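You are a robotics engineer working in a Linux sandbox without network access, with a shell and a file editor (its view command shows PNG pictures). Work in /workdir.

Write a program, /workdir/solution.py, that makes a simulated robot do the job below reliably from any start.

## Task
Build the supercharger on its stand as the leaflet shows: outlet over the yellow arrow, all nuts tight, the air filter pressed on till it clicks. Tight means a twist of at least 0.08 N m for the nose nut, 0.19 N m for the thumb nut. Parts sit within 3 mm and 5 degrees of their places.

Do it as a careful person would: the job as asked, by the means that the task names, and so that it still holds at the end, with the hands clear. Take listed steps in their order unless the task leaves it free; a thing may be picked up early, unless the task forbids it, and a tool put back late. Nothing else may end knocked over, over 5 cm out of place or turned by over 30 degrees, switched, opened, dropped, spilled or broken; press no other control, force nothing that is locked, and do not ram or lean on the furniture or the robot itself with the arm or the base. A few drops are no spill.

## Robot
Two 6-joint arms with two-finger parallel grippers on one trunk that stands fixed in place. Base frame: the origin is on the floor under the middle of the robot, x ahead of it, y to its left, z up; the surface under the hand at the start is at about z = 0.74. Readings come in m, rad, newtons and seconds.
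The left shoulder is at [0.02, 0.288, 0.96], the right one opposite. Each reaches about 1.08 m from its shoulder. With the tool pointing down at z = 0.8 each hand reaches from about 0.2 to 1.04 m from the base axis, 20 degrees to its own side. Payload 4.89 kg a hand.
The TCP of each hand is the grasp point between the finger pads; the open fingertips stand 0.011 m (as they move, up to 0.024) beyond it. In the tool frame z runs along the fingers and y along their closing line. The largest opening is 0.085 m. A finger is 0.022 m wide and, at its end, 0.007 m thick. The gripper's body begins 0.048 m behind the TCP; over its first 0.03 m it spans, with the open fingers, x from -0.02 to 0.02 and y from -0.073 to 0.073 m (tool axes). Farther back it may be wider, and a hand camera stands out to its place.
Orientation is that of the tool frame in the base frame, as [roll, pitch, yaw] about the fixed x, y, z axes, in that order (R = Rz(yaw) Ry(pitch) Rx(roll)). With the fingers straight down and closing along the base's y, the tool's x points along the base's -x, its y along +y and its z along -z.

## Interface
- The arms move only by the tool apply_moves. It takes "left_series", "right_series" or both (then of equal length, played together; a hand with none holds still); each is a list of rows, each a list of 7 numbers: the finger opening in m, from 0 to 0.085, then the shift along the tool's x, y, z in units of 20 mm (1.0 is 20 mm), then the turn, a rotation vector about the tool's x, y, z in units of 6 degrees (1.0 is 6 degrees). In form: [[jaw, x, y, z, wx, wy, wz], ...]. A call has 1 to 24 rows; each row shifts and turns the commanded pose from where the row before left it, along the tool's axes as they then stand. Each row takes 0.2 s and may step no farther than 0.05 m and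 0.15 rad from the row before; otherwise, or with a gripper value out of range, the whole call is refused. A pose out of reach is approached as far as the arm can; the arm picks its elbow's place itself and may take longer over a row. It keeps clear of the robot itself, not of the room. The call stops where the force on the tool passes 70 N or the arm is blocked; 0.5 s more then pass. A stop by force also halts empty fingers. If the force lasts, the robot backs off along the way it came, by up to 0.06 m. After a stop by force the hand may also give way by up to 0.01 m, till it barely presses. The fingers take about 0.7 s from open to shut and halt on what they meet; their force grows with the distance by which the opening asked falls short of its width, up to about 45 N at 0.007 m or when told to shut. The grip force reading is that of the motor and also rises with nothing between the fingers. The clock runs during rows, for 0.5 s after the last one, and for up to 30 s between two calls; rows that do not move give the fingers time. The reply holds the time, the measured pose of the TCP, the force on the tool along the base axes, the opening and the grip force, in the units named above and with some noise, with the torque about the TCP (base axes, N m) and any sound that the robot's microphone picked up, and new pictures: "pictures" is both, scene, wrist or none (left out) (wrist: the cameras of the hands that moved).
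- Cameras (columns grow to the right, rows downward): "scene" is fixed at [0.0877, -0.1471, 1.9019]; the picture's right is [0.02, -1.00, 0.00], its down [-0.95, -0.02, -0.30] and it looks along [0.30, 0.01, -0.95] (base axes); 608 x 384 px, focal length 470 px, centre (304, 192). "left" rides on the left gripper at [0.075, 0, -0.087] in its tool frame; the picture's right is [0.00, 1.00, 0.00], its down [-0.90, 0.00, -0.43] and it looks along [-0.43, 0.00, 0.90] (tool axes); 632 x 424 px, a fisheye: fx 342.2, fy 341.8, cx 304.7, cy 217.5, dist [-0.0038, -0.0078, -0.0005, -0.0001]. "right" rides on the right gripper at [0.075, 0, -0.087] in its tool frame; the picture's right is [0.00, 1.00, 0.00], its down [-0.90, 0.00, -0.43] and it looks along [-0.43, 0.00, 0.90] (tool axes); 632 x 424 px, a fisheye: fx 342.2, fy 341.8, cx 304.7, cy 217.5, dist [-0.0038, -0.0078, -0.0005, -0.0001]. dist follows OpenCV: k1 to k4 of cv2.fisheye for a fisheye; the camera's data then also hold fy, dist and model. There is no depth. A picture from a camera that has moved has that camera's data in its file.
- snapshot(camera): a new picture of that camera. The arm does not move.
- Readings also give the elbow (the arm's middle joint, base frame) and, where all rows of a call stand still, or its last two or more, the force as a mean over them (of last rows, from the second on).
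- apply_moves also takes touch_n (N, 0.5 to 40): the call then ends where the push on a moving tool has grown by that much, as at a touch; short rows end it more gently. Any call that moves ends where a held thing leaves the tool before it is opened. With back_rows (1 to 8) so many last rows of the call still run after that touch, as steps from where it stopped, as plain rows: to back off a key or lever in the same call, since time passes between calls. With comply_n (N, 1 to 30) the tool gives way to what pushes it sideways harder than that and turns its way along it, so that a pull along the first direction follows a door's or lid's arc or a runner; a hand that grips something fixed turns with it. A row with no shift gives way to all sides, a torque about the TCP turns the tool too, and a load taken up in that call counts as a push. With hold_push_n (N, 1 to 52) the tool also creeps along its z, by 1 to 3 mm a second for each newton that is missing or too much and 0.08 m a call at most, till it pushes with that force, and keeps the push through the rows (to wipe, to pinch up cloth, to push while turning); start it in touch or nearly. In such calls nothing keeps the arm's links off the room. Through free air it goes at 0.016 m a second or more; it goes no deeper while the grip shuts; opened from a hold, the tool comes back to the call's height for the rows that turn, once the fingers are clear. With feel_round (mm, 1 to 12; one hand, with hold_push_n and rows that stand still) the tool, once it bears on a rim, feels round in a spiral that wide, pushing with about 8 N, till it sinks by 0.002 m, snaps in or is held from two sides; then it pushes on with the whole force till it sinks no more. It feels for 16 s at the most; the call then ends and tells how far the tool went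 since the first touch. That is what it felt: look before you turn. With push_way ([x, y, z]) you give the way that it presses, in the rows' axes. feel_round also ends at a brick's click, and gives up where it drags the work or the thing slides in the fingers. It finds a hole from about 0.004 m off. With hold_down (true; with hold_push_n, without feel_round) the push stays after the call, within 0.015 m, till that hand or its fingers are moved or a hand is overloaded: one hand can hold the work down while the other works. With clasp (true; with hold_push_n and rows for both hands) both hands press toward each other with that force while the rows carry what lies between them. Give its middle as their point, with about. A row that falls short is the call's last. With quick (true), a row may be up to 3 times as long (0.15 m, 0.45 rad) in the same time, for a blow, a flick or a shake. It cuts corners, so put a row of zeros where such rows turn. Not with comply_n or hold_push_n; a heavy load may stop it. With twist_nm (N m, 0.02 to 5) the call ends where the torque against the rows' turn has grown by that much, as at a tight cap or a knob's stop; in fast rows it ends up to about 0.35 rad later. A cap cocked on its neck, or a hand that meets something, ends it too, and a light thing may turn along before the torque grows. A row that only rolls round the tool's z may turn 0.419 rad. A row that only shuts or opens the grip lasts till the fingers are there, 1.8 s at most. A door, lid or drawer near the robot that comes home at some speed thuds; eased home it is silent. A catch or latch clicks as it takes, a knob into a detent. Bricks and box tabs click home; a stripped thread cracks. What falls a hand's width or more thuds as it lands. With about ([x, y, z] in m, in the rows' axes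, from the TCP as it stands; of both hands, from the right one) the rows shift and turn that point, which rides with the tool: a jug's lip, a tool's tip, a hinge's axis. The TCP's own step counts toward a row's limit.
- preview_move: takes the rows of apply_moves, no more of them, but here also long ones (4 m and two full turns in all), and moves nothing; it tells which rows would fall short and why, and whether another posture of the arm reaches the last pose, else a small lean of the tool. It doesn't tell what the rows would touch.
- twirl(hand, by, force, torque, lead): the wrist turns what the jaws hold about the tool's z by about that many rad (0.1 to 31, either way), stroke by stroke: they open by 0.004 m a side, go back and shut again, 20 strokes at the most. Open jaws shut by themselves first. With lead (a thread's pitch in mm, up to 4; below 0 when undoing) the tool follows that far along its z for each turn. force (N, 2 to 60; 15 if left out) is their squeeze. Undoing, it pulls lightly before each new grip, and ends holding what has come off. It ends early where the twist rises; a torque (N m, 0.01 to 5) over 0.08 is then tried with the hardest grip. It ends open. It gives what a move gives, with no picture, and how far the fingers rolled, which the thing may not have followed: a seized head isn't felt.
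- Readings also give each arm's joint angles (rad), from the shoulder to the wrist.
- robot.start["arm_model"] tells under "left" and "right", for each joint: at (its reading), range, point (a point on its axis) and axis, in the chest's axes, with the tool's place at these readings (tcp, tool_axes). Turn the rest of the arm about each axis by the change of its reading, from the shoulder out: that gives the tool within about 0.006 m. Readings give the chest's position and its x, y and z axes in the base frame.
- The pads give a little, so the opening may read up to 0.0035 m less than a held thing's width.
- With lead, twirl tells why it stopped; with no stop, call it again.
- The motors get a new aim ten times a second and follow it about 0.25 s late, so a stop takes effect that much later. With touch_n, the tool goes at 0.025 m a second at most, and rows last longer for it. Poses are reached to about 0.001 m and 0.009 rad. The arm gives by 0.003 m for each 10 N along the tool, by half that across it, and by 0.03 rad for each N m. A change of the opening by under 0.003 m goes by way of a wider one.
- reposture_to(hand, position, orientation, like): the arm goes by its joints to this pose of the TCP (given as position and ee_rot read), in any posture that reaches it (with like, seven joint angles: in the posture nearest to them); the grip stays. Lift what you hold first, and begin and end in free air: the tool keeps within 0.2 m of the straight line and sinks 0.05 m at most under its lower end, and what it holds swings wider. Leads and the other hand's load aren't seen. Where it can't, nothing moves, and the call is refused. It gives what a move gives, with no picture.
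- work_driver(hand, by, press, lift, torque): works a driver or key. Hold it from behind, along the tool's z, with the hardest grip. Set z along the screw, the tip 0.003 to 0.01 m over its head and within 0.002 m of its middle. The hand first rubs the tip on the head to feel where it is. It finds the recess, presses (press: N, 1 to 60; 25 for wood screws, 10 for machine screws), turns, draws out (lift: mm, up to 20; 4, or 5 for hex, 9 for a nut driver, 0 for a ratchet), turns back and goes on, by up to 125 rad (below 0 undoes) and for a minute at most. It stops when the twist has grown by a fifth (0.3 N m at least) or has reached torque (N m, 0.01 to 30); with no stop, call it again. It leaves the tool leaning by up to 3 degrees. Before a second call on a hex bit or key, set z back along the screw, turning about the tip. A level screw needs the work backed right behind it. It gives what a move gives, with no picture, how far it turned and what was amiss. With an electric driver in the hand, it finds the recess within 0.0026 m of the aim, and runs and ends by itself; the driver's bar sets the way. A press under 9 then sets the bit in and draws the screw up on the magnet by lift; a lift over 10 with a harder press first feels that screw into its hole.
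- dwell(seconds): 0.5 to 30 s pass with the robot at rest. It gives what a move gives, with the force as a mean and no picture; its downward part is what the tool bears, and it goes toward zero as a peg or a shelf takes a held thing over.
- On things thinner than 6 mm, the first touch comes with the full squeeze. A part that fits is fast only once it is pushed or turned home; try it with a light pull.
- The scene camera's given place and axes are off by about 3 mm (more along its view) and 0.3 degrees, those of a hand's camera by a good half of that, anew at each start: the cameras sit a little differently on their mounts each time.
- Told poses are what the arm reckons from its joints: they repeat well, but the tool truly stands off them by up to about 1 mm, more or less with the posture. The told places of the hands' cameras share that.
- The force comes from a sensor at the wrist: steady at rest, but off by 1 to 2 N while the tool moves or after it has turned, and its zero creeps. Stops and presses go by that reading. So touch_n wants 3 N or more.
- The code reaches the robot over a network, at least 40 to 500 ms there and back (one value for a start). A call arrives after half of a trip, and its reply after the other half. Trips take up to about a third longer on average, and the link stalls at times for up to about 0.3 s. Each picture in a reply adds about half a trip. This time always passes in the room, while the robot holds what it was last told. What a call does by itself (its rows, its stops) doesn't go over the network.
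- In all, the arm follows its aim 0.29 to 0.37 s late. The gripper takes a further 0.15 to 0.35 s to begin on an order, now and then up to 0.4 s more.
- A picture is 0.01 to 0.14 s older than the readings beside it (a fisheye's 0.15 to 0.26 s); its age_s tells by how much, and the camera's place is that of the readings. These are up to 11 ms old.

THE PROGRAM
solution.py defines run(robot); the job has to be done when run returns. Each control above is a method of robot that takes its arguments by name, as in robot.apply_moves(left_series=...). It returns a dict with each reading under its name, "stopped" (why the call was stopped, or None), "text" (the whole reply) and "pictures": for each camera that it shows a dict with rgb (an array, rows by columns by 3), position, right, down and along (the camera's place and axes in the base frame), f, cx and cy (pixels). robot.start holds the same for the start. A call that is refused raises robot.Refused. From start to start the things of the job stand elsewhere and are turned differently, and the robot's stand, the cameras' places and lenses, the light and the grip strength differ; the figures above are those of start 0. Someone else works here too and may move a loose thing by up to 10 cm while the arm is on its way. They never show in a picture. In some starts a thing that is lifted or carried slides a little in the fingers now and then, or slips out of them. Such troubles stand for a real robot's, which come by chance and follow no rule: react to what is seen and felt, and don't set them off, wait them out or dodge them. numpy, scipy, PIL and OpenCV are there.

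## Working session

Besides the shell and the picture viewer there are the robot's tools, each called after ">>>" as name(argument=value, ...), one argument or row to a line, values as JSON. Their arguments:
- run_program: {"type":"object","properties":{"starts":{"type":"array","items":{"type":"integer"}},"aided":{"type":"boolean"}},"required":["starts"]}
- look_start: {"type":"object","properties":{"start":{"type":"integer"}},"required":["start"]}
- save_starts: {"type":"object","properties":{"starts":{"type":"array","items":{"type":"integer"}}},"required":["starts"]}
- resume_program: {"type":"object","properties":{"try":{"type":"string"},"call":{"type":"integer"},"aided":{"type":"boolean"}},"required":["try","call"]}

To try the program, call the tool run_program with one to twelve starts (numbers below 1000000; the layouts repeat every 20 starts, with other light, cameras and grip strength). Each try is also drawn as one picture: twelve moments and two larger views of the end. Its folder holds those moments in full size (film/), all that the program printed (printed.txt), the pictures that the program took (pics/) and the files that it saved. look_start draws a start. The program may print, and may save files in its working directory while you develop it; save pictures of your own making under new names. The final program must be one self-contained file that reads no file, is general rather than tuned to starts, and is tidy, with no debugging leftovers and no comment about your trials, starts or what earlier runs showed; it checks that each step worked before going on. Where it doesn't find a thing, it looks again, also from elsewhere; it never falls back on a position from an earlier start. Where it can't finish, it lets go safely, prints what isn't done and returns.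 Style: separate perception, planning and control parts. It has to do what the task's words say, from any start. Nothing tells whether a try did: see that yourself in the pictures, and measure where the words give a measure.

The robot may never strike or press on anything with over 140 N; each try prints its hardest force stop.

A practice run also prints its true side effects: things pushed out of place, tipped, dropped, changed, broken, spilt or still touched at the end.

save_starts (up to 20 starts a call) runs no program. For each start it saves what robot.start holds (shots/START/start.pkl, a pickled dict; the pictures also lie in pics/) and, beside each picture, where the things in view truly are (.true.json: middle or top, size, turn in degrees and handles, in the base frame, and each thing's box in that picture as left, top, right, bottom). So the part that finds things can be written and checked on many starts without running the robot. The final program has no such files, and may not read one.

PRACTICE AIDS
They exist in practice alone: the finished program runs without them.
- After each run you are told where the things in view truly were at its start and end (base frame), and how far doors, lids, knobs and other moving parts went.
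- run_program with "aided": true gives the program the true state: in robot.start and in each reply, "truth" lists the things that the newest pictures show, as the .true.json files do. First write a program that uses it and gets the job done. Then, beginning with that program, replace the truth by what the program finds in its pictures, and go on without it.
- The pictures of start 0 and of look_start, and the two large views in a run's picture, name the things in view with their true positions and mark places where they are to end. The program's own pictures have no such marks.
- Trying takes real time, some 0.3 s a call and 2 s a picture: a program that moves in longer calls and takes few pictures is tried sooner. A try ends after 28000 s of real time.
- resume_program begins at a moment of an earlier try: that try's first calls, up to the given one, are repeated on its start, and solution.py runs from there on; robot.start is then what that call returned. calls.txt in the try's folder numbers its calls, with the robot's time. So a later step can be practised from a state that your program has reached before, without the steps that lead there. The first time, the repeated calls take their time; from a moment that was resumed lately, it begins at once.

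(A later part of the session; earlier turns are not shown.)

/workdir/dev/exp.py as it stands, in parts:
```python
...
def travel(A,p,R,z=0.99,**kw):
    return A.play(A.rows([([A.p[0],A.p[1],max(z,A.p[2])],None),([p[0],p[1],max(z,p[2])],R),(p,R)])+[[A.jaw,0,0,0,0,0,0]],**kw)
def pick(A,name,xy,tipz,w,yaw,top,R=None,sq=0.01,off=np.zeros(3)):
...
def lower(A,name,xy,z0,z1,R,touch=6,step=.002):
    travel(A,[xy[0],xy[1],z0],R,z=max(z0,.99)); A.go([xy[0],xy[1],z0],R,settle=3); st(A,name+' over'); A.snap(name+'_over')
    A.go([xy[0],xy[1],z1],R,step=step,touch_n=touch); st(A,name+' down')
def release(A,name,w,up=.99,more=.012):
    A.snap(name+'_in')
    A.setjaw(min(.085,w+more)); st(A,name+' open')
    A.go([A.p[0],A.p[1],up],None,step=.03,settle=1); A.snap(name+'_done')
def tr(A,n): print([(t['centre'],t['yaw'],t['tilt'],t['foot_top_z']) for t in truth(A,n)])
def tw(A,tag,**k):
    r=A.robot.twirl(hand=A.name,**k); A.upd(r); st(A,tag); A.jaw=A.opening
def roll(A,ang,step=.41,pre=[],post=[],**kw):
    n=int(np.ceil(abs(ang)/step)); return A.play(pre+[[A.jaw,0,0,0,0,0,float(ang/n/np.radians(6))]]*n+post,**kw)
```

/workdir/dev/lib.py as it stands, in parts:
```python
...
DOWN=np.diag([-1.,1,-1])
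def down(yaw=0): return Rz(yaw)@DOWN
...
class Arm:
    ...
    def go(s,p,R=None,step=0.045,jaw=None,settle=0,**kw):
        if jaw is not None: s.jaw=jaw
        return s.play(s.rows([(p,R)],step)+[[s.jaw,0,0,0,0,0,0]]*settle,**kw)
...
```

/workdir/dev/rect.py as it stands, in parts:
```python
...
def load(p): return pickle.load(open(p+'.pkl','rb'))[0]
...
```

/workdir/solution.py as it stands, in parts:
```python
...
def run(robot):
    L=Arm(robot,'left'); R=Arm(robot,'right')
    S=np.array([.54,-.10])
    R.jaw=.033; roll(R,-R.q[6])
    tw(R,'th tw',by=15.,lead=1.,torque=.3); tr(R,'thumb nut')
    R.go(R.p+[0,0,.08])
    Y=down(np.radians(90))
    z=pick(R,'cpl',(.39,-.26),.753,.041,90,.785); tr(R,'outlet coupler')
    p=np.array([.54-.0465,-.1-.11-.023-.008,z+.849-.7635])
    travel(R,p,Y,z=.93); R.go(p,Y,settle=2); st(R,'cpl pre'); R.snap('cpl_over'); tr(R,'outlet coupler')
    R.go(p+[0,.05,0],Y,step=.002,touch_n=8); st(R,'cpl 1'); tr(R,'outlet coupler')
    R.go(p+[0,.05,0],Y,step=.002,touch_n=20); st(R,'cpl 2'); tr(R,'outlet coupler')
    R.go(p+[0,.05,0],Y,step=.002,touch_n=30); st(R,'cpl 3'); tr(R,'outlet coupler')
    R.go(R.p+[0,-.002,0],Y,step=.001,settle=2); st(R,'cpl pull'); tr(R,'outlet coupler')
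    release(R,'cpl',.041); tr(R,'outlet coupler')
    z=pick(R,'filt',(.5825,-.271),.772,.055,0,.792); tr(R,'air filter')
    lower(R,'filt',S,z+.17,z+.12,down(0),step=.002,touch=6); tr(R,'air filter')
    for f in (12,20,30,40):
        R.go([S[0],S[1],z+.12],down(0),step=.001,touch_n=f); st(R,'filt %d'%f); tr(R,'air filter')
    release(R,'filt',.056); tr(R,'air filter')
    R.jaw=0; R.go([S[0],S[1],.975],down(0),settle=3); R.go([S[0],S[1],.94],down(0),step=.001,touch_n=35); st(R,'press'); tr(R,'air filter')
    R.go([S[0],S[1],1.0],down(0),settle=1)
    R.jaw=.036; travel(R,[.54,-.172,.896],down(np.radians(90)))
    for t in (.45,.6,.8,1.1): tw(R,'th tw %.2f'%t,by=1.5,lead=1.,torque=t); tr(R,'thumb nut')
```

```bash
cd /workdir; head -22 runs/009_start0/printed.txt | cut -c1-170; diff <(cut -d' ' -f1,2,4- runs/008_start0/calls.txt) <(cut -d' ' -f1,2,4- runs/009_start0/calls.txt) | head -12;  paste <(sed -n '183~12p' runs/008_start0/calls.txt) <(sed -n '183~12p' runs/009_start0/calls.txt) | head -15; grep -v -E "apply_moves$|snapshot$" runs/009_start0/calls.txt | cut -c1-150
```

```text
th tw          t656 p[ 0.5248 -0.1439  0.884 ] F[-2.5, -1.52, 5.57] T[ 0.35 -0.33  0.14] o0.0000 g35 thing [('fingers rolled', 0.0), ('strokes', 0)]
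[([0.421, -0.346, 0.748], -38.0, 0, [0.74, 0.757]), ([0.472, -0.55, 0.748], -30.0, 0, [0.74, 0.757]), ([0.384, -0.409, 0.748], 58.0, 0, [0.74, 0.757]), ([0.324, -0.445, 0
cpl at         t666 p[ 0.3904 -0.2602  0.7751] F[-0.9 -0.4  1.6] T[ 0.09 -0.12  0.07] o0.0608 g0  
cpl grip       t668 p[ 0.3903 -0.2601  0.7753] F[-0.85, -0.45, 2.02] T[ 0.12 -0.1   0.07] o0.0407 g39  
cpl up         t670 p[ 0.3899 -0.26    0.815 ] F[-0.2 -0.7  0.2] T[ 0.14 -0.02  0.05] o0.0407 g39  
[([0.39, -0.26, 0.803], -52.0, 90, [0.782, 0.824])]
cpl pre        t674 p[ 0.4939 -0.2419  0.8608] F[-0.89, -0.3, 1.42] T[ 0.08 -0.07  0.06] o0.0407 g38  
[([0.494, -0.242, 0.849], -46.0, 90, [0.828, 0.87])]
cpl 1          t682 p[ 0.494  -0.1899  0.8601] F[-0.2 -0.1 -0.5] T[ 0.01 -0.02  0.  ] o0.0407 g39  
[([0.494, -0.19, 0.848], -46.0, 90, [0.828, 0.869])]
cpl 2          t684 p[ 0.4938 -0.1911  0.8612] F[-0.4  0.5  0. ] T[-0.07 -0.04  0.  ] o0.0407 g39  
[([0.494, -0.191, 0.849], -46.0, 90, [0.829, 0.87])]
cpl 3          t685 p[ 0.4929 -0.1911  0.8598] F[ 0.4 -0.2 -0.2] T[ 0.04  0.05 -0.01] o0.0407 g39  
[([0.493, -0.191, 0.848], -46.0, 90, [0.827, 0.869])]
cpl pull       t688 p[ 0.4929 -0.1927  0.8598] F[0.47, 0.01, -0.04] T[-0.02  0.06  0.01] o0.0407 g39  
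[([0.493, -0.193, 0.848], 14.0, 90, [0.827, 0.869])]
cpl open       t690 p[ 0.4928 -0.1927  0.8598] F[0.37, 0.14, 0.0] T[-0.02  0.06  0.  ] o0.0536 g0  
[([0.494, -0.326, 0.763], -81.0, 0, [0.74, 0.786])]
filt at        t702 p[ 0.5825 -0.2709  0.7917] F[-2.  -1.2  5.8] T[ 0.27 -0.26  0.14] o0.0756 g0  
filt grip      t704 p[ 0.5824 -0.2708  0.7918] F[-2.21, -1.18, 5.71] T[ 0.29 -0.32  0.14] o0.0528 g44  
filt up        t706 p[ 0.5828 -0.271   0.8321] F[-2.1 -1.4  4. ] T[ 0.31 -0.28  0.13] o0.0528 g44  
[]
256,343c256,413
< 256 456.4 apply_moves
< 257 459.9 apply_moves
< 258 461.4 apply_moves
< 259 464.9 apply_moves
< 260 465.1 snapshot
< 261 467.4 apply_moves
< 262 468.5 apply_moves
< 263 472.0 apply_moves
< 264 473.5 apply_moves
< 265 477.9 apply_moves
< 266 478.1 snapshot
183 331.6 s apply_moves	183 331.6 s apply_moves
195 344.2 s apply_moves	195 344.2 s apply_moves
207 364.7 s snapshot	207 364.7 s snapshot
219 387.1 s apply_moves	219 387.1 s apply_moves
231 405.7 s apply_moves	231 405.7 s apply_moves
243 429.9 s apply_moves	243 429.9 s apply_moves
255 455.0 s apply_moves	255 455.0 s apply_moves
267 481.1 s apply_moves	267 480.4 s apply_moves
279 505.6 s apply_moves	279 507.2 s apply_moves
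291 559.0 s snapshot	291 553.7 s snapshot
303 583.1 s snapshot	303 577.5 s snapshot
315 605.4 s apply_moves	315 599.8 s apply_moves
327 629.4 s apply_moves	327 625.8 s apply_moves
339 654.7 s apply_moves	339 645.7 s apply_moves
	351 666.1 s apply_moves
281 530.0 s twirl
285 544.1 s twirl
345 656.4 s twirl
406 764.4 s twirl
408 773.0 s twirl
410 788.3 s twirl
412 802.8 s twirl
```

```bash
cd /workdir
python3 - <<'EOF'
s=open('solution.py').read()
s=s.replace("""    R.jaw=.033; roll(R,-R.q[6])
""","""    L.go([0.4,0.5,1.05],DOWN)
    V=np.array([.616,-.4815]); R.jaw=.07
    z=pick(R,'vol',V,.787,.05,86,.81)
    travel(R,[.58,-.3,1.0],down(0),z=1.)
    lower(R,'vol',S,z+.16,z+.08,down(np.radians(-90)),step=.003); release(R,'vol',.05); tr(R,'volute')
    z=pick(R,'th',(.421,-.346),.745,.025,0,.77)
    lower(R,'th',S+[0,-.072],z+.16,z+.12,down(np.radians(90)),step=.002,touch=4)
    tw(R,'th tw',by=31.,lead=1.,torque=.3); tr(R,'thumb nut')
""")
open('solution.py','w').write(s)
EOF
sed -i 's/for t in truth(A,n)\])/for t in truth(A,n)][:1])/' dev/exp.py
```

```text
(no output)
```

>>> resume_program(
  try="006_start0",
  call=182,
  aided=true,
)

```text
start 0: the program ran to its end; ended at 1047 s after 181 calls; force stops 0; side effects: none; picture: runs/010_start0/film.png
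truly, at the start (base frame, m): rotor middle [0.625, 0.065, 0.822], turned -90.0 degrees; stator middle [0.559, 0.045, 0.765], turned -83.0 degrees; cooling jacket middle [0.378, 0.038, 0.769], turned -128.0 degrees; long spacer middle [0.345, 0.116, 0.767], turned -9.0 degrees; long spacer middle [0.644, -0.063, 0.767], turned 67.0 degrees; long spacer middle [0.713, 0.185, 0.767], turned 77.0 degrees; long spacer middle [0.652, -0.169, 0.767], turned -32.0 degrees; back plate middle [0.506, 0.22, 0.749], turned -40.0 degrees; sealed bearing middle [0.318, 0.185, 0.746], turned -165.0 degrees; seal ring middle [0.477, -0.266, 0.748], turned 110.0 degrees; shaft collar middle [0.407, -0.04, 0.745], turned 133.0 degrees; compressor wheel middle [0.351, -0.184, 0.753], turned 76.0 degrees; volute middle [0.617, -0.467, 0.775], turned 86.0 degrees; outlet coupler middle [0.39, -0.26, 0.763], turned 90.0 degrees; nose nut middle [0.362, -0.349, 0.75], turned 134.0 degrees; thumb nut middle [0.421, -0.346, 0.748], turned -38.0 degrees
truly, at the end (base frame, m): rotor middle [0.54, -0.1, 0.814], turned -89.0 degrees; cooling jacket middle [0.54, -0.1, 0.792], turned -129.0 degrees; long spacer middle [0.469, -0.1, 0.793], turned -162.0 degrees; long spacer middle [0.611, -0.1, 0.794], turned 24.0 degrees; long spacer middle [0.54, -0.029, 0.793], turned 11.0 degrees; long spacer middle [0.54, -0.171, 0.794], turned 11.0 degrees; back plate middle [0.54, -0.1, 0.83], turned -90.0 degrees; sealed bearing middle [0.54, -0.1, 0.833], turned -163.0 degrees; seal ring middle [0.54, -0.1, 0.837], turned 110.0 degrees; shaft collar middle [0.407, -0.04, 0.745], turned 133.0 degrees; compressor wheel middle [0.351, -0.184, 0.753], turned 76.0 degrees; volute middle [0.635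, -0.405, 0.775], turned 86.0 degrees; outlet coupler middle [0.39, -0.26, 0.763], turned 90.0 degrees; nose nut middle [0.362, -0.349, 0.75], turned 134.0 degrees; thumb nut middle [0.54, -0.171, 0.874], turned -145.0 degrees; thumb nut middle [0.472, -0.55, 0.748], turned -30.0 degrees
 0.434  -0.3362  0.8934] F[-0.09, -0.02, -0.51] T[ 0.06 -0.01 -0.02] o0.0532 g0  
[([0.39, -0.26, 0.763], 90.0, 90, [0.743, 0.784])]
filt at        t586 p[ 0.433  -0.3364  0.9788] F[-0.1  0.2  0.4] T[-0.04 -0.01 -0.02] o0.0752 g0  [('right hand out of reach, approached as far as the arm can', 'row 1 (row 1: joint 6 at its end (1 is at the shoulder); short by 0.012 m and 0.14 rad)')]
filt grip      t587 p[ 0.4331 -0.3363  0.9777] F[-0.12, -0.05, 0.03] T[0.01 0.01 0.  ] o0.0452 g0  
filt up        t589 p[ 0.4331 -0.3363  0.9777] F[-0.2  0.  -0.4] T[ 0.03 -0.01 -0.01] o0.0452 g0  [('right hand out of reach, approached as far as the arm can', 'row 1 (row 1: joint 6 at its end (1 is at the shoulder); short by 0.01 m and 0.122 rad)')]
[]
filt over      t592 p[ 0.4328 -0.3373  0.9902] F[-0.5 -0.2 -0.1] T[ 0.04 -0.05 -0.05] o0.0452 g0  [('right hand out of reach, approached as far as the arm can', 'row 1 (row 1: joint 6 at its end (1 is at the shoulder); short by 0.013 m and 0.14 rad)')]
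filt down      t620 p[ 0.3227 -0.3542  0.9697] F[0.  0.8 0.6] T[-0.14  0.03 -0.03] o0.0452 g0  
[]
filt 12        t702 p[ 0.3227 -0.3542  0.9697] F[0.1 0.1 0.1] T[-0.02  0.01  0.01] o0.0452 g0  
[]
filt 20        t784 p[ 0.3227 -0.3542  0.9697] F[-0.2 -0.1  0. ] T[ 0.01 -0.02 -0.01] o0.0452 g0  
[]
filt 30        t866 p[ 0.3227 -0.3542  0.9697] F[ 0.  -0.1  0.1] T[0. 0. 0.] o0.0452 g0  
[]
filt 40        t948 p[ 0.3227 -0.3542  0.9697] F[0.  0.1 0. ] T[-0.01  0.   -0.01] o0.0452 g0  
[]
filt open      t951 p[ 0.3235 -0.354   0.9699] F[3.08, 0.5, 0.25] T[-0.02  0.05  0.12] o0.0676 g0  
[]
press          t1032 p[ 0.3188 -0.3499  0.9893] F[0. 0. 0.] T[-0.01  0.    0.  ] o0.0000 g36  
[]
th tw 0.45     t1038 p[ 0.3188 -0.3499  0.9893] F[-0.02, 0.19, 0.17] T[-0.01 -0.01 -0.02] o0.0000 g36 thing [('fingers rolled', 0.0), ('strokes', 0)]
[([0.54, -0.171, 0.874], -145.0, 0, [0.865, 0.882])]
th tw 0.60     t1041 p[ 0.3188 -0.3499  0.9893] F[-0.14, 0.12, -0.13] T[ 0.02 -0.01 -0.01] o0.0000 g36 thing [('fingers rolled', 0.0), ('strokes', 0)]
[([0.54, -0.171, 0.874], -145.0, 0, [0.865, 0.882])]
th tw 0.80     t1044 p[ 0.3188 -0.3499  0.9893] F[-0.2, 0.0, -0.31] T[ 0.02 -0.05 -0.03] o0.0000 g36 thing [('fingers rolled', 0.0), ('strokes', 0)]
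[([0.54, -0.171, 0.874], -145.0, 0, [0.865, 0.882])]
th tw 1.10     t1046 p[ 0.3188 -0.3499  0.9893] F[-0.11, 0.0, -0.04] T[-0.02  0.02 -0.01] o0.0000 g36 thing [('fingers rolled', 0.0), ('strokes', 0)]
[([0.54, -0.171, 0.874], -145.0, 0, [0.865, 0.882])]
```

```bash
cd /workdir
mkdir -p src; cat > src/00_head.py <<'EOF'
"""Builds the supercharger on its stand, in the order of the leaflet.

Sections: geometry, the kit's dimensions, perception, planning, control, the job.
Lengths are in metres and angles in radians unless a name says otherwise.
"""
from dataclasses import dataclass, field, replace

import cv2
import numpy as np
from scipy import ndimage
from scipy.optimize import least_squares
from scipy.spatial.transform import Rotation

# ======================================================================
# Geometry
# ======================================================================

MM = 0.001
DEG = np.pi / 180
UP = np.array([0.0, 0.0, 1.0])
FINGERS_DOWN = np.diag([-1.0, 1.0, -1.0])


def rot_z(angle):
    c, s = np.cos(angle), np.sin(angle)
    return np.array([[c, -s, 0], [s, c, 0], [0, 0, 1]])


def rot_y(angle):
    c, s = np.cos(angle), np.sin(angle)
    return np.array([[c, 0, s], [0, 1, 0], [-s, 0, c]])


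def wrap(angle, period=2 * np.pi):
    return (angle + period / 2) % period - period / 2


def heading(angle):
    return np.array([np.cos(angle), np.sin(angle), 0.0])


def unit(v):
    return v / (np.linalg.norm(v, axis=-1, keepdims=True) + 1e-12)


def gap(a, b):
    """Distance between two points as seen from above."""
    return float(np.hypot(a[0] - b[0], a[1] - b[1]))


def at_height(p, z):
    return np.array([p[0], p[1], z])


@dataclass(frozen=True)
class Frame:
    """Place of a thing: the middle of its foot, and its axes as columns."""
    origin: np.ndarray
    axes: np.ndarray = field(default_factory=lambda: np.eye(3))

    @property
    def yaw(self):
        return float(np.arctan2(self.axes[1, 0], self.axes[0, 0]))

    def to_world(self, points):
        return np.asarray(points) @ self.axes.T + self.origin

    def to_local(self, points):
        return (np.asarray(points) - self.origin) @ self.axes

    def carry(self, inner):
        return Frame(self.to_world(inner.origin), self.axes @ inner.axes)

    def relative(self, outer):
        return Frame(self.to_local(outer.origin), self.axes.T @ outer.axes)


@dataclass(frozen=True)
class Pose:
    """A tool pose with a level closing line; tilt swings the fingertips toward the heading yaw."""
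    p: np.ndarray
    yaw: float
    tilt: float = 0.0

    @property
    def frame(self):
        return Frame(self.p, rot_z(self.yaw) @ rot_y(-self.tilt) @ FINGERS_DOWN)

    def shifted(self, by):
        return replace(self, p=self.p + by)

    def at(self, z):
        return replace(self, p=at_height(self.p, z))


EOF
cat > src/40_kin.py <<'EOF'
class Reach:
    """Closed-form kinematics of one arm in its elbow-up posture."""
    ROLL_LIMIT = 2.9
    NEAREST_WRIST = 0.26

    def __init__(self, model, chest):
        point, axis = np.array(model["point"]), np.array(model["axis"])
        self.base = point[0] + chest

        def in_plane(a, b):
            return float(np.linalg.norm(np.cross(point[a] - point[b], axis[1])))

        self.farthest_wrist = in_plane(3, 1) + in_plane(4, 3) - 0.008
        self.offset = float((point[5] - point[0]) @ axis[1])
        self.wrist_link = abs(float((point[6] - point[5]) @ axis[5]))
        to_tcp = np.array(model["tcp"]) - point[5]
        self.tool_link = abs(float(to_tcp @ axis[6]))

    def solve(self, pose):
        """Heading of the arm's plane, distance of the wrist from the shoulder, roll of the tool."""
        x_axis, _, z_axis = pose.frame.axes.T
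        centre = pose.p - self.tool_link * z_axis - self.base
        radius = max(np.hypot(*centre[:2]), abs(self.offset) + 1e-6)
        bearing = np.arctan2(centre[1], centre[0]) - np.arcsin(self.offset / radius)
        link = unit(np.cross(z_axis, heading(bearing + np.pi / 2)))
        wrist = centre - self.wrist_link * link
        roll = np.arctan2(np.cross(link, -x_axis) @ z_axis, link @ -x_axis)
        return bearing, float(np.hypot(wrist @ heading(bearing), wrist[2])), float(roll)

    def allows(self, *poses):
        for pose in poses:
            _, stretch, roll = self.solve(pose)
            if not self.NEAREST_WRIST < stretch < self.farthest_wrist or abs(roll) > self.ROLL_LIMIT:
                return False
        return True

    def unwound_yaw(self, pose):
        """The pose's yaw, counted so that going from one to another keeps the wrist off its stop."""
        bearing, _, roll = self.solve(pose)
        return bearing - roll + wrap(pose.yaw - bearing + roll)

    def between(self, a, b, share, swing):
        """A pose on the way from a to b: on the straight line, or swinging round the arm's base."""
        p = a.p + share * (b.p - a.p)
        if swing:
            ends = [complex(*(end.p - self.base)[:2]) for end in (a, b)]
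            radius = abs(ends[0]) + share * (abs(ends[1]) - abs(ends[0]))
            angle = np.angle(ends[0]) + share * np.angle(ends[1] / ends[0])
            p = at_height(self.base + radius * heading(angle), p[2])
        yaw = (1 - share) * self.unwound_yaw(a) + share * self.unwound_yaw(b)
        return Pose(p, yaw, a.tilt + share * (b.tilt - a.tilt))


EOF
cat > dev/collect.py <<'EOF'
exec(open('/workdir/src/00_head.py').read()); exec(open('/workdir/src/40_kin.py').read())
import pickle,time
CAM=np.array([.075,0,-.087])
class Arm:
    def __init__(s,robot,side):
        s.robot=robot;s.side=side;s.reach=Reach(robot.start['arm_model'][side],np.array(robot.start['chest position']));s.jaw=.085;s.read(robot.start);s.cmd=s.frame
    def read(s,r):
        s.r=r;R=Rotation.from_euler('xyz',r[s.side+'_ee_rot']).as_matrix();s.frame=Frame(np.array(r[s.side+'_position']),R)
        yaw=np.arctan2(-R[0,1],R[1,1]);s.pose=Pose(s.frame.origin,yaw,np.arctan2(R[:,2]@heading(yaw),-R[2,2]))
    def go(s,b,settle=1,**kw):
        a=s.pose;n=1
        while True:
            fs=[s.cmd]+[s.reach.between(a,b,(i+1)/n,True).frame for i in range(n)]
            st=[f.relative(g) for f,g in zip(fs,fs[1:])]
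            rows=[np.r_[s.jaw,q.origin/.02,Rotation.from_matrix(q.axes).as_rotvec()/(6*DEG)] for q in st]
            lim=(.09,.3) if kw.get('quick') else (.048,.145)
            if all(np.linalg.norm(r[1:4])*.02<lim[0] and np.linalg.norm(r[4:])*6*DEG<lim[1] for r in rows): break
            n+=1
        rows=[r.tolist() for r in rows]+[[s.jaw,0,0,0,0,0,0]]*settle; t=s.r['time_s']
        for i in range(0,len(rows),24): s.read(s.robot.apply_moves(**{s.side+'_series':rows[i:i+24]},**kw))
        s.cmd=fs[-1]; e=s.cmd.relative(s.frame)
        LOG.append((s.side,len(rows),settle,kw,s.r['time_s']-t,s.frame.origin-s.cmd.origin,Rotation.from_matrix(e.axes).as_rotvec(),[v for k,v in s.r.items() if 'reach' in k],s.r['stopped'],s.reach.solve(s.pose),s.r[s.side+'_joint angles']))
    def snap(s,tag):
        r=s.robot.snapshot(camera=s.side); s.read(r); OUT.append((tag,s.side,r['pictures'][s.side],s.frame.origin,s.frame.axes,r['truth'],time.time()))
        LOG.append((s.side,0,0,{},0,s.frame.origin-s.cmd.origin,Rotation.from_matrix(s.cmd.relative(s.frame).axes).as_rotvec(),[],None,None,None))
def vantage(A,tgt,z,yaw,off=12*DEG):
    for tilt in np.arange(-10,50,5)*DEG:
        a=25.5*DEG+tilt-off; R=Pose(np.zeros(3),yaw,tilt).frame.axes; c=R@CAM
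        h=z+c[2]-tgt[2]; P=Pose(at_height(tgt-heading(yaw)*h*np.tan(a)-c,z),yaw,tilt)
        if A.reach.allows(P): return P
LOG=[];OUT=[]
def run(robot):
    A={k:Arm(robot,k) for k in ('left','right')}
    S=np.array([t for t in robot.start['truth'] if t['name']=='rotor'][0]['centre'])+[-.085,-.165,0];S[2]=.74
    for k,sg in (('right',-1),('left',1)): A[k].go(Pose(np.array([.40,sg*.50,1.12]),0))
    for k,sg in (('right',-1),('left',1)):
        a=A[k]
        for j,d in enumerate([(.15,.30*sg,0),(-.13,.26*sg,0)]):
            a.go(vantage(a,S+d,1.06,0.),quick=(k=='left')); a.snap('survey')
        b=a.reach.solve(Pose(at_height(S,.93),0))[0]; y0=np.round((b-np.pi/4)/(np.pi/2))*np.pi/2+np.pi/4
        a.go(vantage(a,S,1.06,y0),quick=(k=='left')); a.snap('high')
        for dy in (0,-2.1,2.1):
            a.go(Pose(at_height(S,.93),b+dy),settle=2 if k=='left' else 0,quick=(k=='left')); a.snap('cal')
        a.go(Pose(at_height(S,.96),b),quick=True)
        a.go(Pose(np.array([.40,sg*.50,1.12]),0))
    pickle.dump((S,OUT,LOG,{k:v for k,v in robot.start.items()}),open('data.pkl','wb'))
EOF
cp dev/collect.py solution.py; python3 -c "
exec(open('dev/collect.py').read())
s=pickle.load(open('shots/0/start.pkl','rb'))
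class R: start=s
for k in ('left','right'):
    a=Arm(R,k); print(a.reach.__dict__,a.reach.solve(a.pose),s[k+'_joint angles'])
    sg=1 if k=='left' else -1
    for S in ([.44,-.05,.74],[.84,0,.74],[.54,.1,.74]):
        S=np.array(S); print([ (v.p.round(2).tolist(),round(v.tilt/DEG)) for v in [vantage(a,S+d,1.06,0.) for d in [(.15,.30*sg,0),(-.13,.26*sg,0),(0,0,0)]]],a.reach.allows(Pose(at_height(S,.93),0)))
"
```

```text
{'base': array([0.06  , 0.4199, 0.9599]), 'farthest_wrist': 0.8090003505159622, 'offset': -0.13399526, 'wrist_link': 0.10003742, 'tool_link': 0.242044} (np.float64(-0.297073884727899), 0.6044040851922465, -0.2954818592818513) [0.297, 0.3, 0.0, 1.477, 1.778, 1.571, 0.295]
[([0.62, 0.25, 1.06], -10), ([0.34, 0.21, 1.06], -10), ([0.47, -0.05, 1.06], -10)] True
[([0.91, 0.3, 1.06], 10), ([0.74, 0.26, 1.06], -10), ([0.79, 0.0, 1.06], 5)] True
[([0.72, 0.4, 1.06], -10), ([0.44, 0.36, 1.06], -10), ([0.57, 0.1, 1.06], -10)] True
{'base': array([ 0.06  , -0.4201,  0.9599]), 'farthest_wrist': 0.8089577501896446, 'offset': 0.13396635999999998, 'wrist_link': 0.10005663999999999, 'tool_link': 0.24196705} (np.float64(-0.310749621836602), 0.4589686191884546, -0.31115320002449715) [-0.309, -0.298, 0.0, 1.951, 1.653, 1.573, -0.309]
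[([0.62, -0.35, 1.06], -10), ([0.34, -0.31, 1.06], -10), ([0.47, -0.05, 1.06], -10)] True
[([0.91, -0.3, 1.06], 10), ([0.74, -0.26, 1.06], -10), ([0.79, 0.0, 1.06], 5)] True
[([0.72, -0.2, 1.06], -10), ([0.44, -0.16, 1.06], -10), ([0.57, 0.1, 1.06], -10)] True
```

```bash
cd /workdir; ls; ls src dev runs tmp; cat dev/collect.py; cat src/00_head.py; cat src/40_kin.py
```

```text
dev
pics
runs
shots
solution.py
src
start0
tmp
dev:
__pycache__
collect.py
exp.py
lib.py
rect.py
sheet.py

runs:
002_start2
003_start0
004_start0
005_start0
006_start0
007_start0
008_start0
009_start0
010_start0

src:
00_head.py
40_kin.py

tmp:
a.png
all0.png
all1.png
b.png
calL.pkl
calR.pkl
left.png
m.py
m2.py
right.png
scene.png
exec(open('/workdir/src/00_head.py').read()); exec(open('/workdir/src/40_kin.py').read())
import pickle,time
CAM=np.array([.075,0,-.087])
class Arm:
    def __init__(s,robot,side):
        s.robot=robot;s.side=side;s.reach=Reach(robot.start['arm_model'][side],np.array(robot.start['chest position']));s.jaw=.085;s.read(robot.start);s.cmd=s.frame
    def read(s,r):
        s.r=r;R=Rotation.from_euler('xyz',r[s.side+'_ee_rot']).as_matrix();s.frame=Frame(np.array(r[s.side+'_position']),R)
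        yaw=np.arctan2(-R[0,1],R[1,1]);s.pose=Pose(s.frame.origin,yaw,np.arctan2(R[:,2]@heading(yaw),-R[2,2]))
    def go(s,b,settle=1,**kw):
        a=s.pose;n=1
        while True:
            fs=[s.cmd]+[s.reach.between(a,b,(i+1)/n,True).frame for i in range(n)]
            st=[f.relative(g) for f,g in zip(fs,fs[1:])]
            rows=[np.r_[s.jaw,q.origin/.02,Rotation.from_matrix(q.axes).as_rotvec()/(6*DEG)] for q in st]
            lim=(.09,.3) if kw.get('quick') else (.048,.145)
            if all(np.linalg.norm(r[1:4])*.02<lim[0] and np.linalg.norm(r[4:])*6*DEG<lim[1] for r in rows): break
            n+=1
        rows=[r.tolist() for r in rows]+[[s.jaw,0,0,0,0,0,0]]*settle; t=s.r['time_s']
        for i in range(0,len(rows),24): s.read(s.robot.apply_moves(**{s.side+'_series':rows[i:i+24]},**kw))
        s.cmd=fs[-1]; e=s.cmd.relative(s.frame)
        LOG.append((s.side,len(rows),settle,kw,s.r['time_s']-t,s.frame.origin-s.cmd.origin,Rotation.from_matrix(e.axes).as_rotvec(),[v for k,v in s.r.items() if 'reach' in k],s.r['stopped'],s.reach.solve(s.pose),s.r[s.side+'_joint angles']))
    def snap(s,tag):
        r=s.robot.snapshot(camera=s.side); s.read(r); OUT.append((tag,s.side,r['pictures'][s.side],s.frame.origin,s.frame.axes,r['truth'],time.time()))
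        LOG.append((s.side,0,0,{},0,s.frame.origin-s.cmd.origin,Rotation.from_matrix(s.cmd.relative(s.frame).axes).as_rotvec(),[],None,None,None))
def vantage(A,tgt,z,yaw,off=12*DEG):
    for tilt in np.arange(-10,50,5)*DEG:
        a=25.5*DEG+tilt-off; R=Pose(np.zeros(3),yaw,tilt).frame.axes; c=R@CAM
        h=z+c[2]-tgt[2]; P=Pose(at_height(tgt-heading(yaw)*h*np.tan(a)-c,z),yaw,tilt)
        if A.reach.allows(P): return P
LOG=[];OUT=[]
def run(robot):
    A={k:Arm(robot,k) for k in ('left','right')}
    S=np.array([t for t in robot.start['truth'] if t['name']=='rotor'][0]['centre'])+[-.085,-.165,0];S[2]=.74
    for k,sg in (('right',-1),('left',1)): A[k].go(Pose(np.array([.40,sg*.50,1.12]),0))
    for k,sg in (('right',-1),('left',1)):
        a=A[k]
        for j,d in enumerate([(.15,.30*sg,0),(-.13,.26*sg,0)]):
            a.go(vantage(a,S+d,1.06,0.),quick=(k=='left')); a.snap('survey')
        b=a.reach.solve(Pose(at_height(S,.93),0))[0]; y0=np.round((b-np.pi/4)/(np.pi/2))*np.pi/2+np.pi/4
        a.go(vantage(a,S,1.06,y0),quick=(k=='left')); a.snap('high')
        for dy in (0,-2.1,2.1):
            a.go(Pose(at_height(S,.93),b+dy),settle=2 if k=='left' else 0,quick=(k=='left')); a.snap('cal')
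        a.go(Pose(at_height(S,.96),b),quick=True)
        a.go(Pose(np.array([.40,sg*.50,1.12]),0))
    pickle.dump((S,OUT,LOG,{k:v for k,v in robot.start.items()}),open('data.pkl','wb'))
"""Builds the supercharger on its stand, in the order of the leaflet.

Sections: geometry, the kit's dimensions, perception, planning, control, the job.
Lengths are in metres and angles in radians unless a name says otherwise.
"""
from dataclasses import dataclass, field, replace

import cv2
import numpy as np
from scipy import ndimage
from scipy.optimize import least_squares
from scipy.spatial.transform import Rotation

# ======================================================================
# Geometry
# ======================================================================

MM = 0.001
DEG = np.pi / 180
UP = np.array([0.0, 0.0, 1.0])
FINGERS_DOWN = np.diag([-1.0, 1.0, -1.0])


def rot_z(angle):
    c, s = np.cos(angle), np.sin(angle)
    return np.array([[c, -s, 0], [s, c, 0], [0, 0, 1]])


def rot_y(angle):
    c, s = np.cos(angle), np.sin(angle)
    return np.array([[c, 0, s], [0, 1, 0], [-s, 0, c]])


def wrap(angle, period=2 * np.pi):
    return (angle + period / 2) % period - period / 2


def heading(angle):
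    return np.array([np.cos(angle), np.sin(angle), 0.0])


def unit(v):
    return v / (np.linalg.norm(v, axis=-1, keepdims=True) + 1e-12)


def gap(a, b):
    """Distance between two points as seen from above."""
    return float(np.hypot(a[0] - b[0], a[1] - b[1]))


def at_height(p, z):
    return np.array([p[0], p[1], z])


@dataclass(frozen=True)
class Frame:
    """Place of a thing: the middle of its foot, and its axes as columns."""
    origin: np.ndarray
    axes: np.ndarray = field(default_factory=lambda: np.eye(3))

    @property
    def yaw(self):
        return float(np.arctan2(self.axes[1, 0], self.axes[0, 0]))

    def to_world(self, points):
        return np.asarray(points) @ self.axes.T + self.origin

    def to_local(self, points):
        return (np.asarray(points) - self.origin) @ self.axes

    def carry(self, inner):
        return Frame(self.to_world(inner.origin), self.axes @ inner.axes)

    def relative(self, outer):
        return Frame(self.to_local(outer.origin), self.axes.T @ outer.axes)


@dataclass(frozen=True)
class Pose:
    """A tool pose with a level closing line; tilt swings the fingertips toward the heading yaw."""
    p: np.ndarray
    yaw: float
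    tilt: float = 0.0

    @property
    def frame(self):
        return Frame(self.p, rot_z(self.yaw) @ rot_y(-self.tilt) @ FINGERS_DOWN)

    def shifted(self, by):
        return replace(self, p=self.p + by)

    def at(self, z):
        return replace(self, p=at_height(self.p, z))


class Reach:
    """Closed-form kinematics of one arm in its elbow-up posture."""
    ROLL_LIMIT = 2.9
    NEAREST_WRIST = 0.26

    def __init__(self, model, chest):
        point, axis = np.array(model["point"]), np.array(model["axis"])
        self.base = point[0] + chest

        def in_plane(a, b):
            return float(np.linalg.norm(np.cross(point[a] - point[b], axis[1])))

        self.farthest_wrist = in_plane(3, 1) + in_plane(4, 3) - 0.008
        self.offset = float((point[5] - point[0]) @ axis[1])
        self.wrist_link = abs(float((point[6] - point[5]) @ axis[5]))
        to_tcp = np.array(model["tcp"]) - point[5]
        self.tool_link = abs(float(to_tcp @ axis[6]))

    def solve(self, pose):
        """Heading of the arm's plane, distance of the wrist from the shoulder, roll of the tool."""
        x_axis, _, z_axis = pose.frame.axes.T
        centre = pose.p - self.tool_link * z_axis - self.base
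        radius = max(np.hypot(*centre[:2]), abs(self.offset) + 1e-6)
        bearing = np.arctan2(centre[1], centre[0]) - np.arcsin(self.offset / radius)
        link = unit(np.cross(z_axis, heading(bearing + np.pi / 2)))
        wrist = centre - self.wrist_link * link
        roll = np.arctan2(np.cross(link, -x_axis) @ z_axis, link @ -x_axis)
        return bearing, float(np.hypot(wrist @ heading(bearing), wrist[2])), float(roll)

    def allows(self, *poses):
        for pose in poses:
            _, stretch, roll = self.solve(pose)
            if not self.NEAREST_WRIST < stretch < self.farthest_wrist or abs(roll) > self.ROLL_LIMIT:
                return False
        return True

    def unwound_yaw(self, pose):
        """The pose's yaw, counted so that going from one to another keeps the wrist off its stop."""
        bearing, _, roll = self.solve(pose)
        return bearing - roll + wrap(pose.yaw - bearing + roll)

    def between(self, a, b, share, swing):
        """A pose on the way from a to b: on the straight line, or swinging round the arm's base."""
        p = a.p + share * (b.p - a.p)
        if swing:
            ends = [complex(*(end.p - self.base)[:2]) for end in (a, b)]
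            radius = abs(ends[0]) + share * (abs(ends[1]) - abs(ends[0]))
            angle = np.angle(ends[0]) + share * np.angle(ends[1] / ends[0])
            p = at_height(self.base + radius * heading(angle), p[2])
        yaw = (1 - share) * self.unwound_yaw(a) + share * self.unwound_yaw(b)
        return Pose(p, yaw, a.tilt + share * (b.tilt - a.tilt))
```

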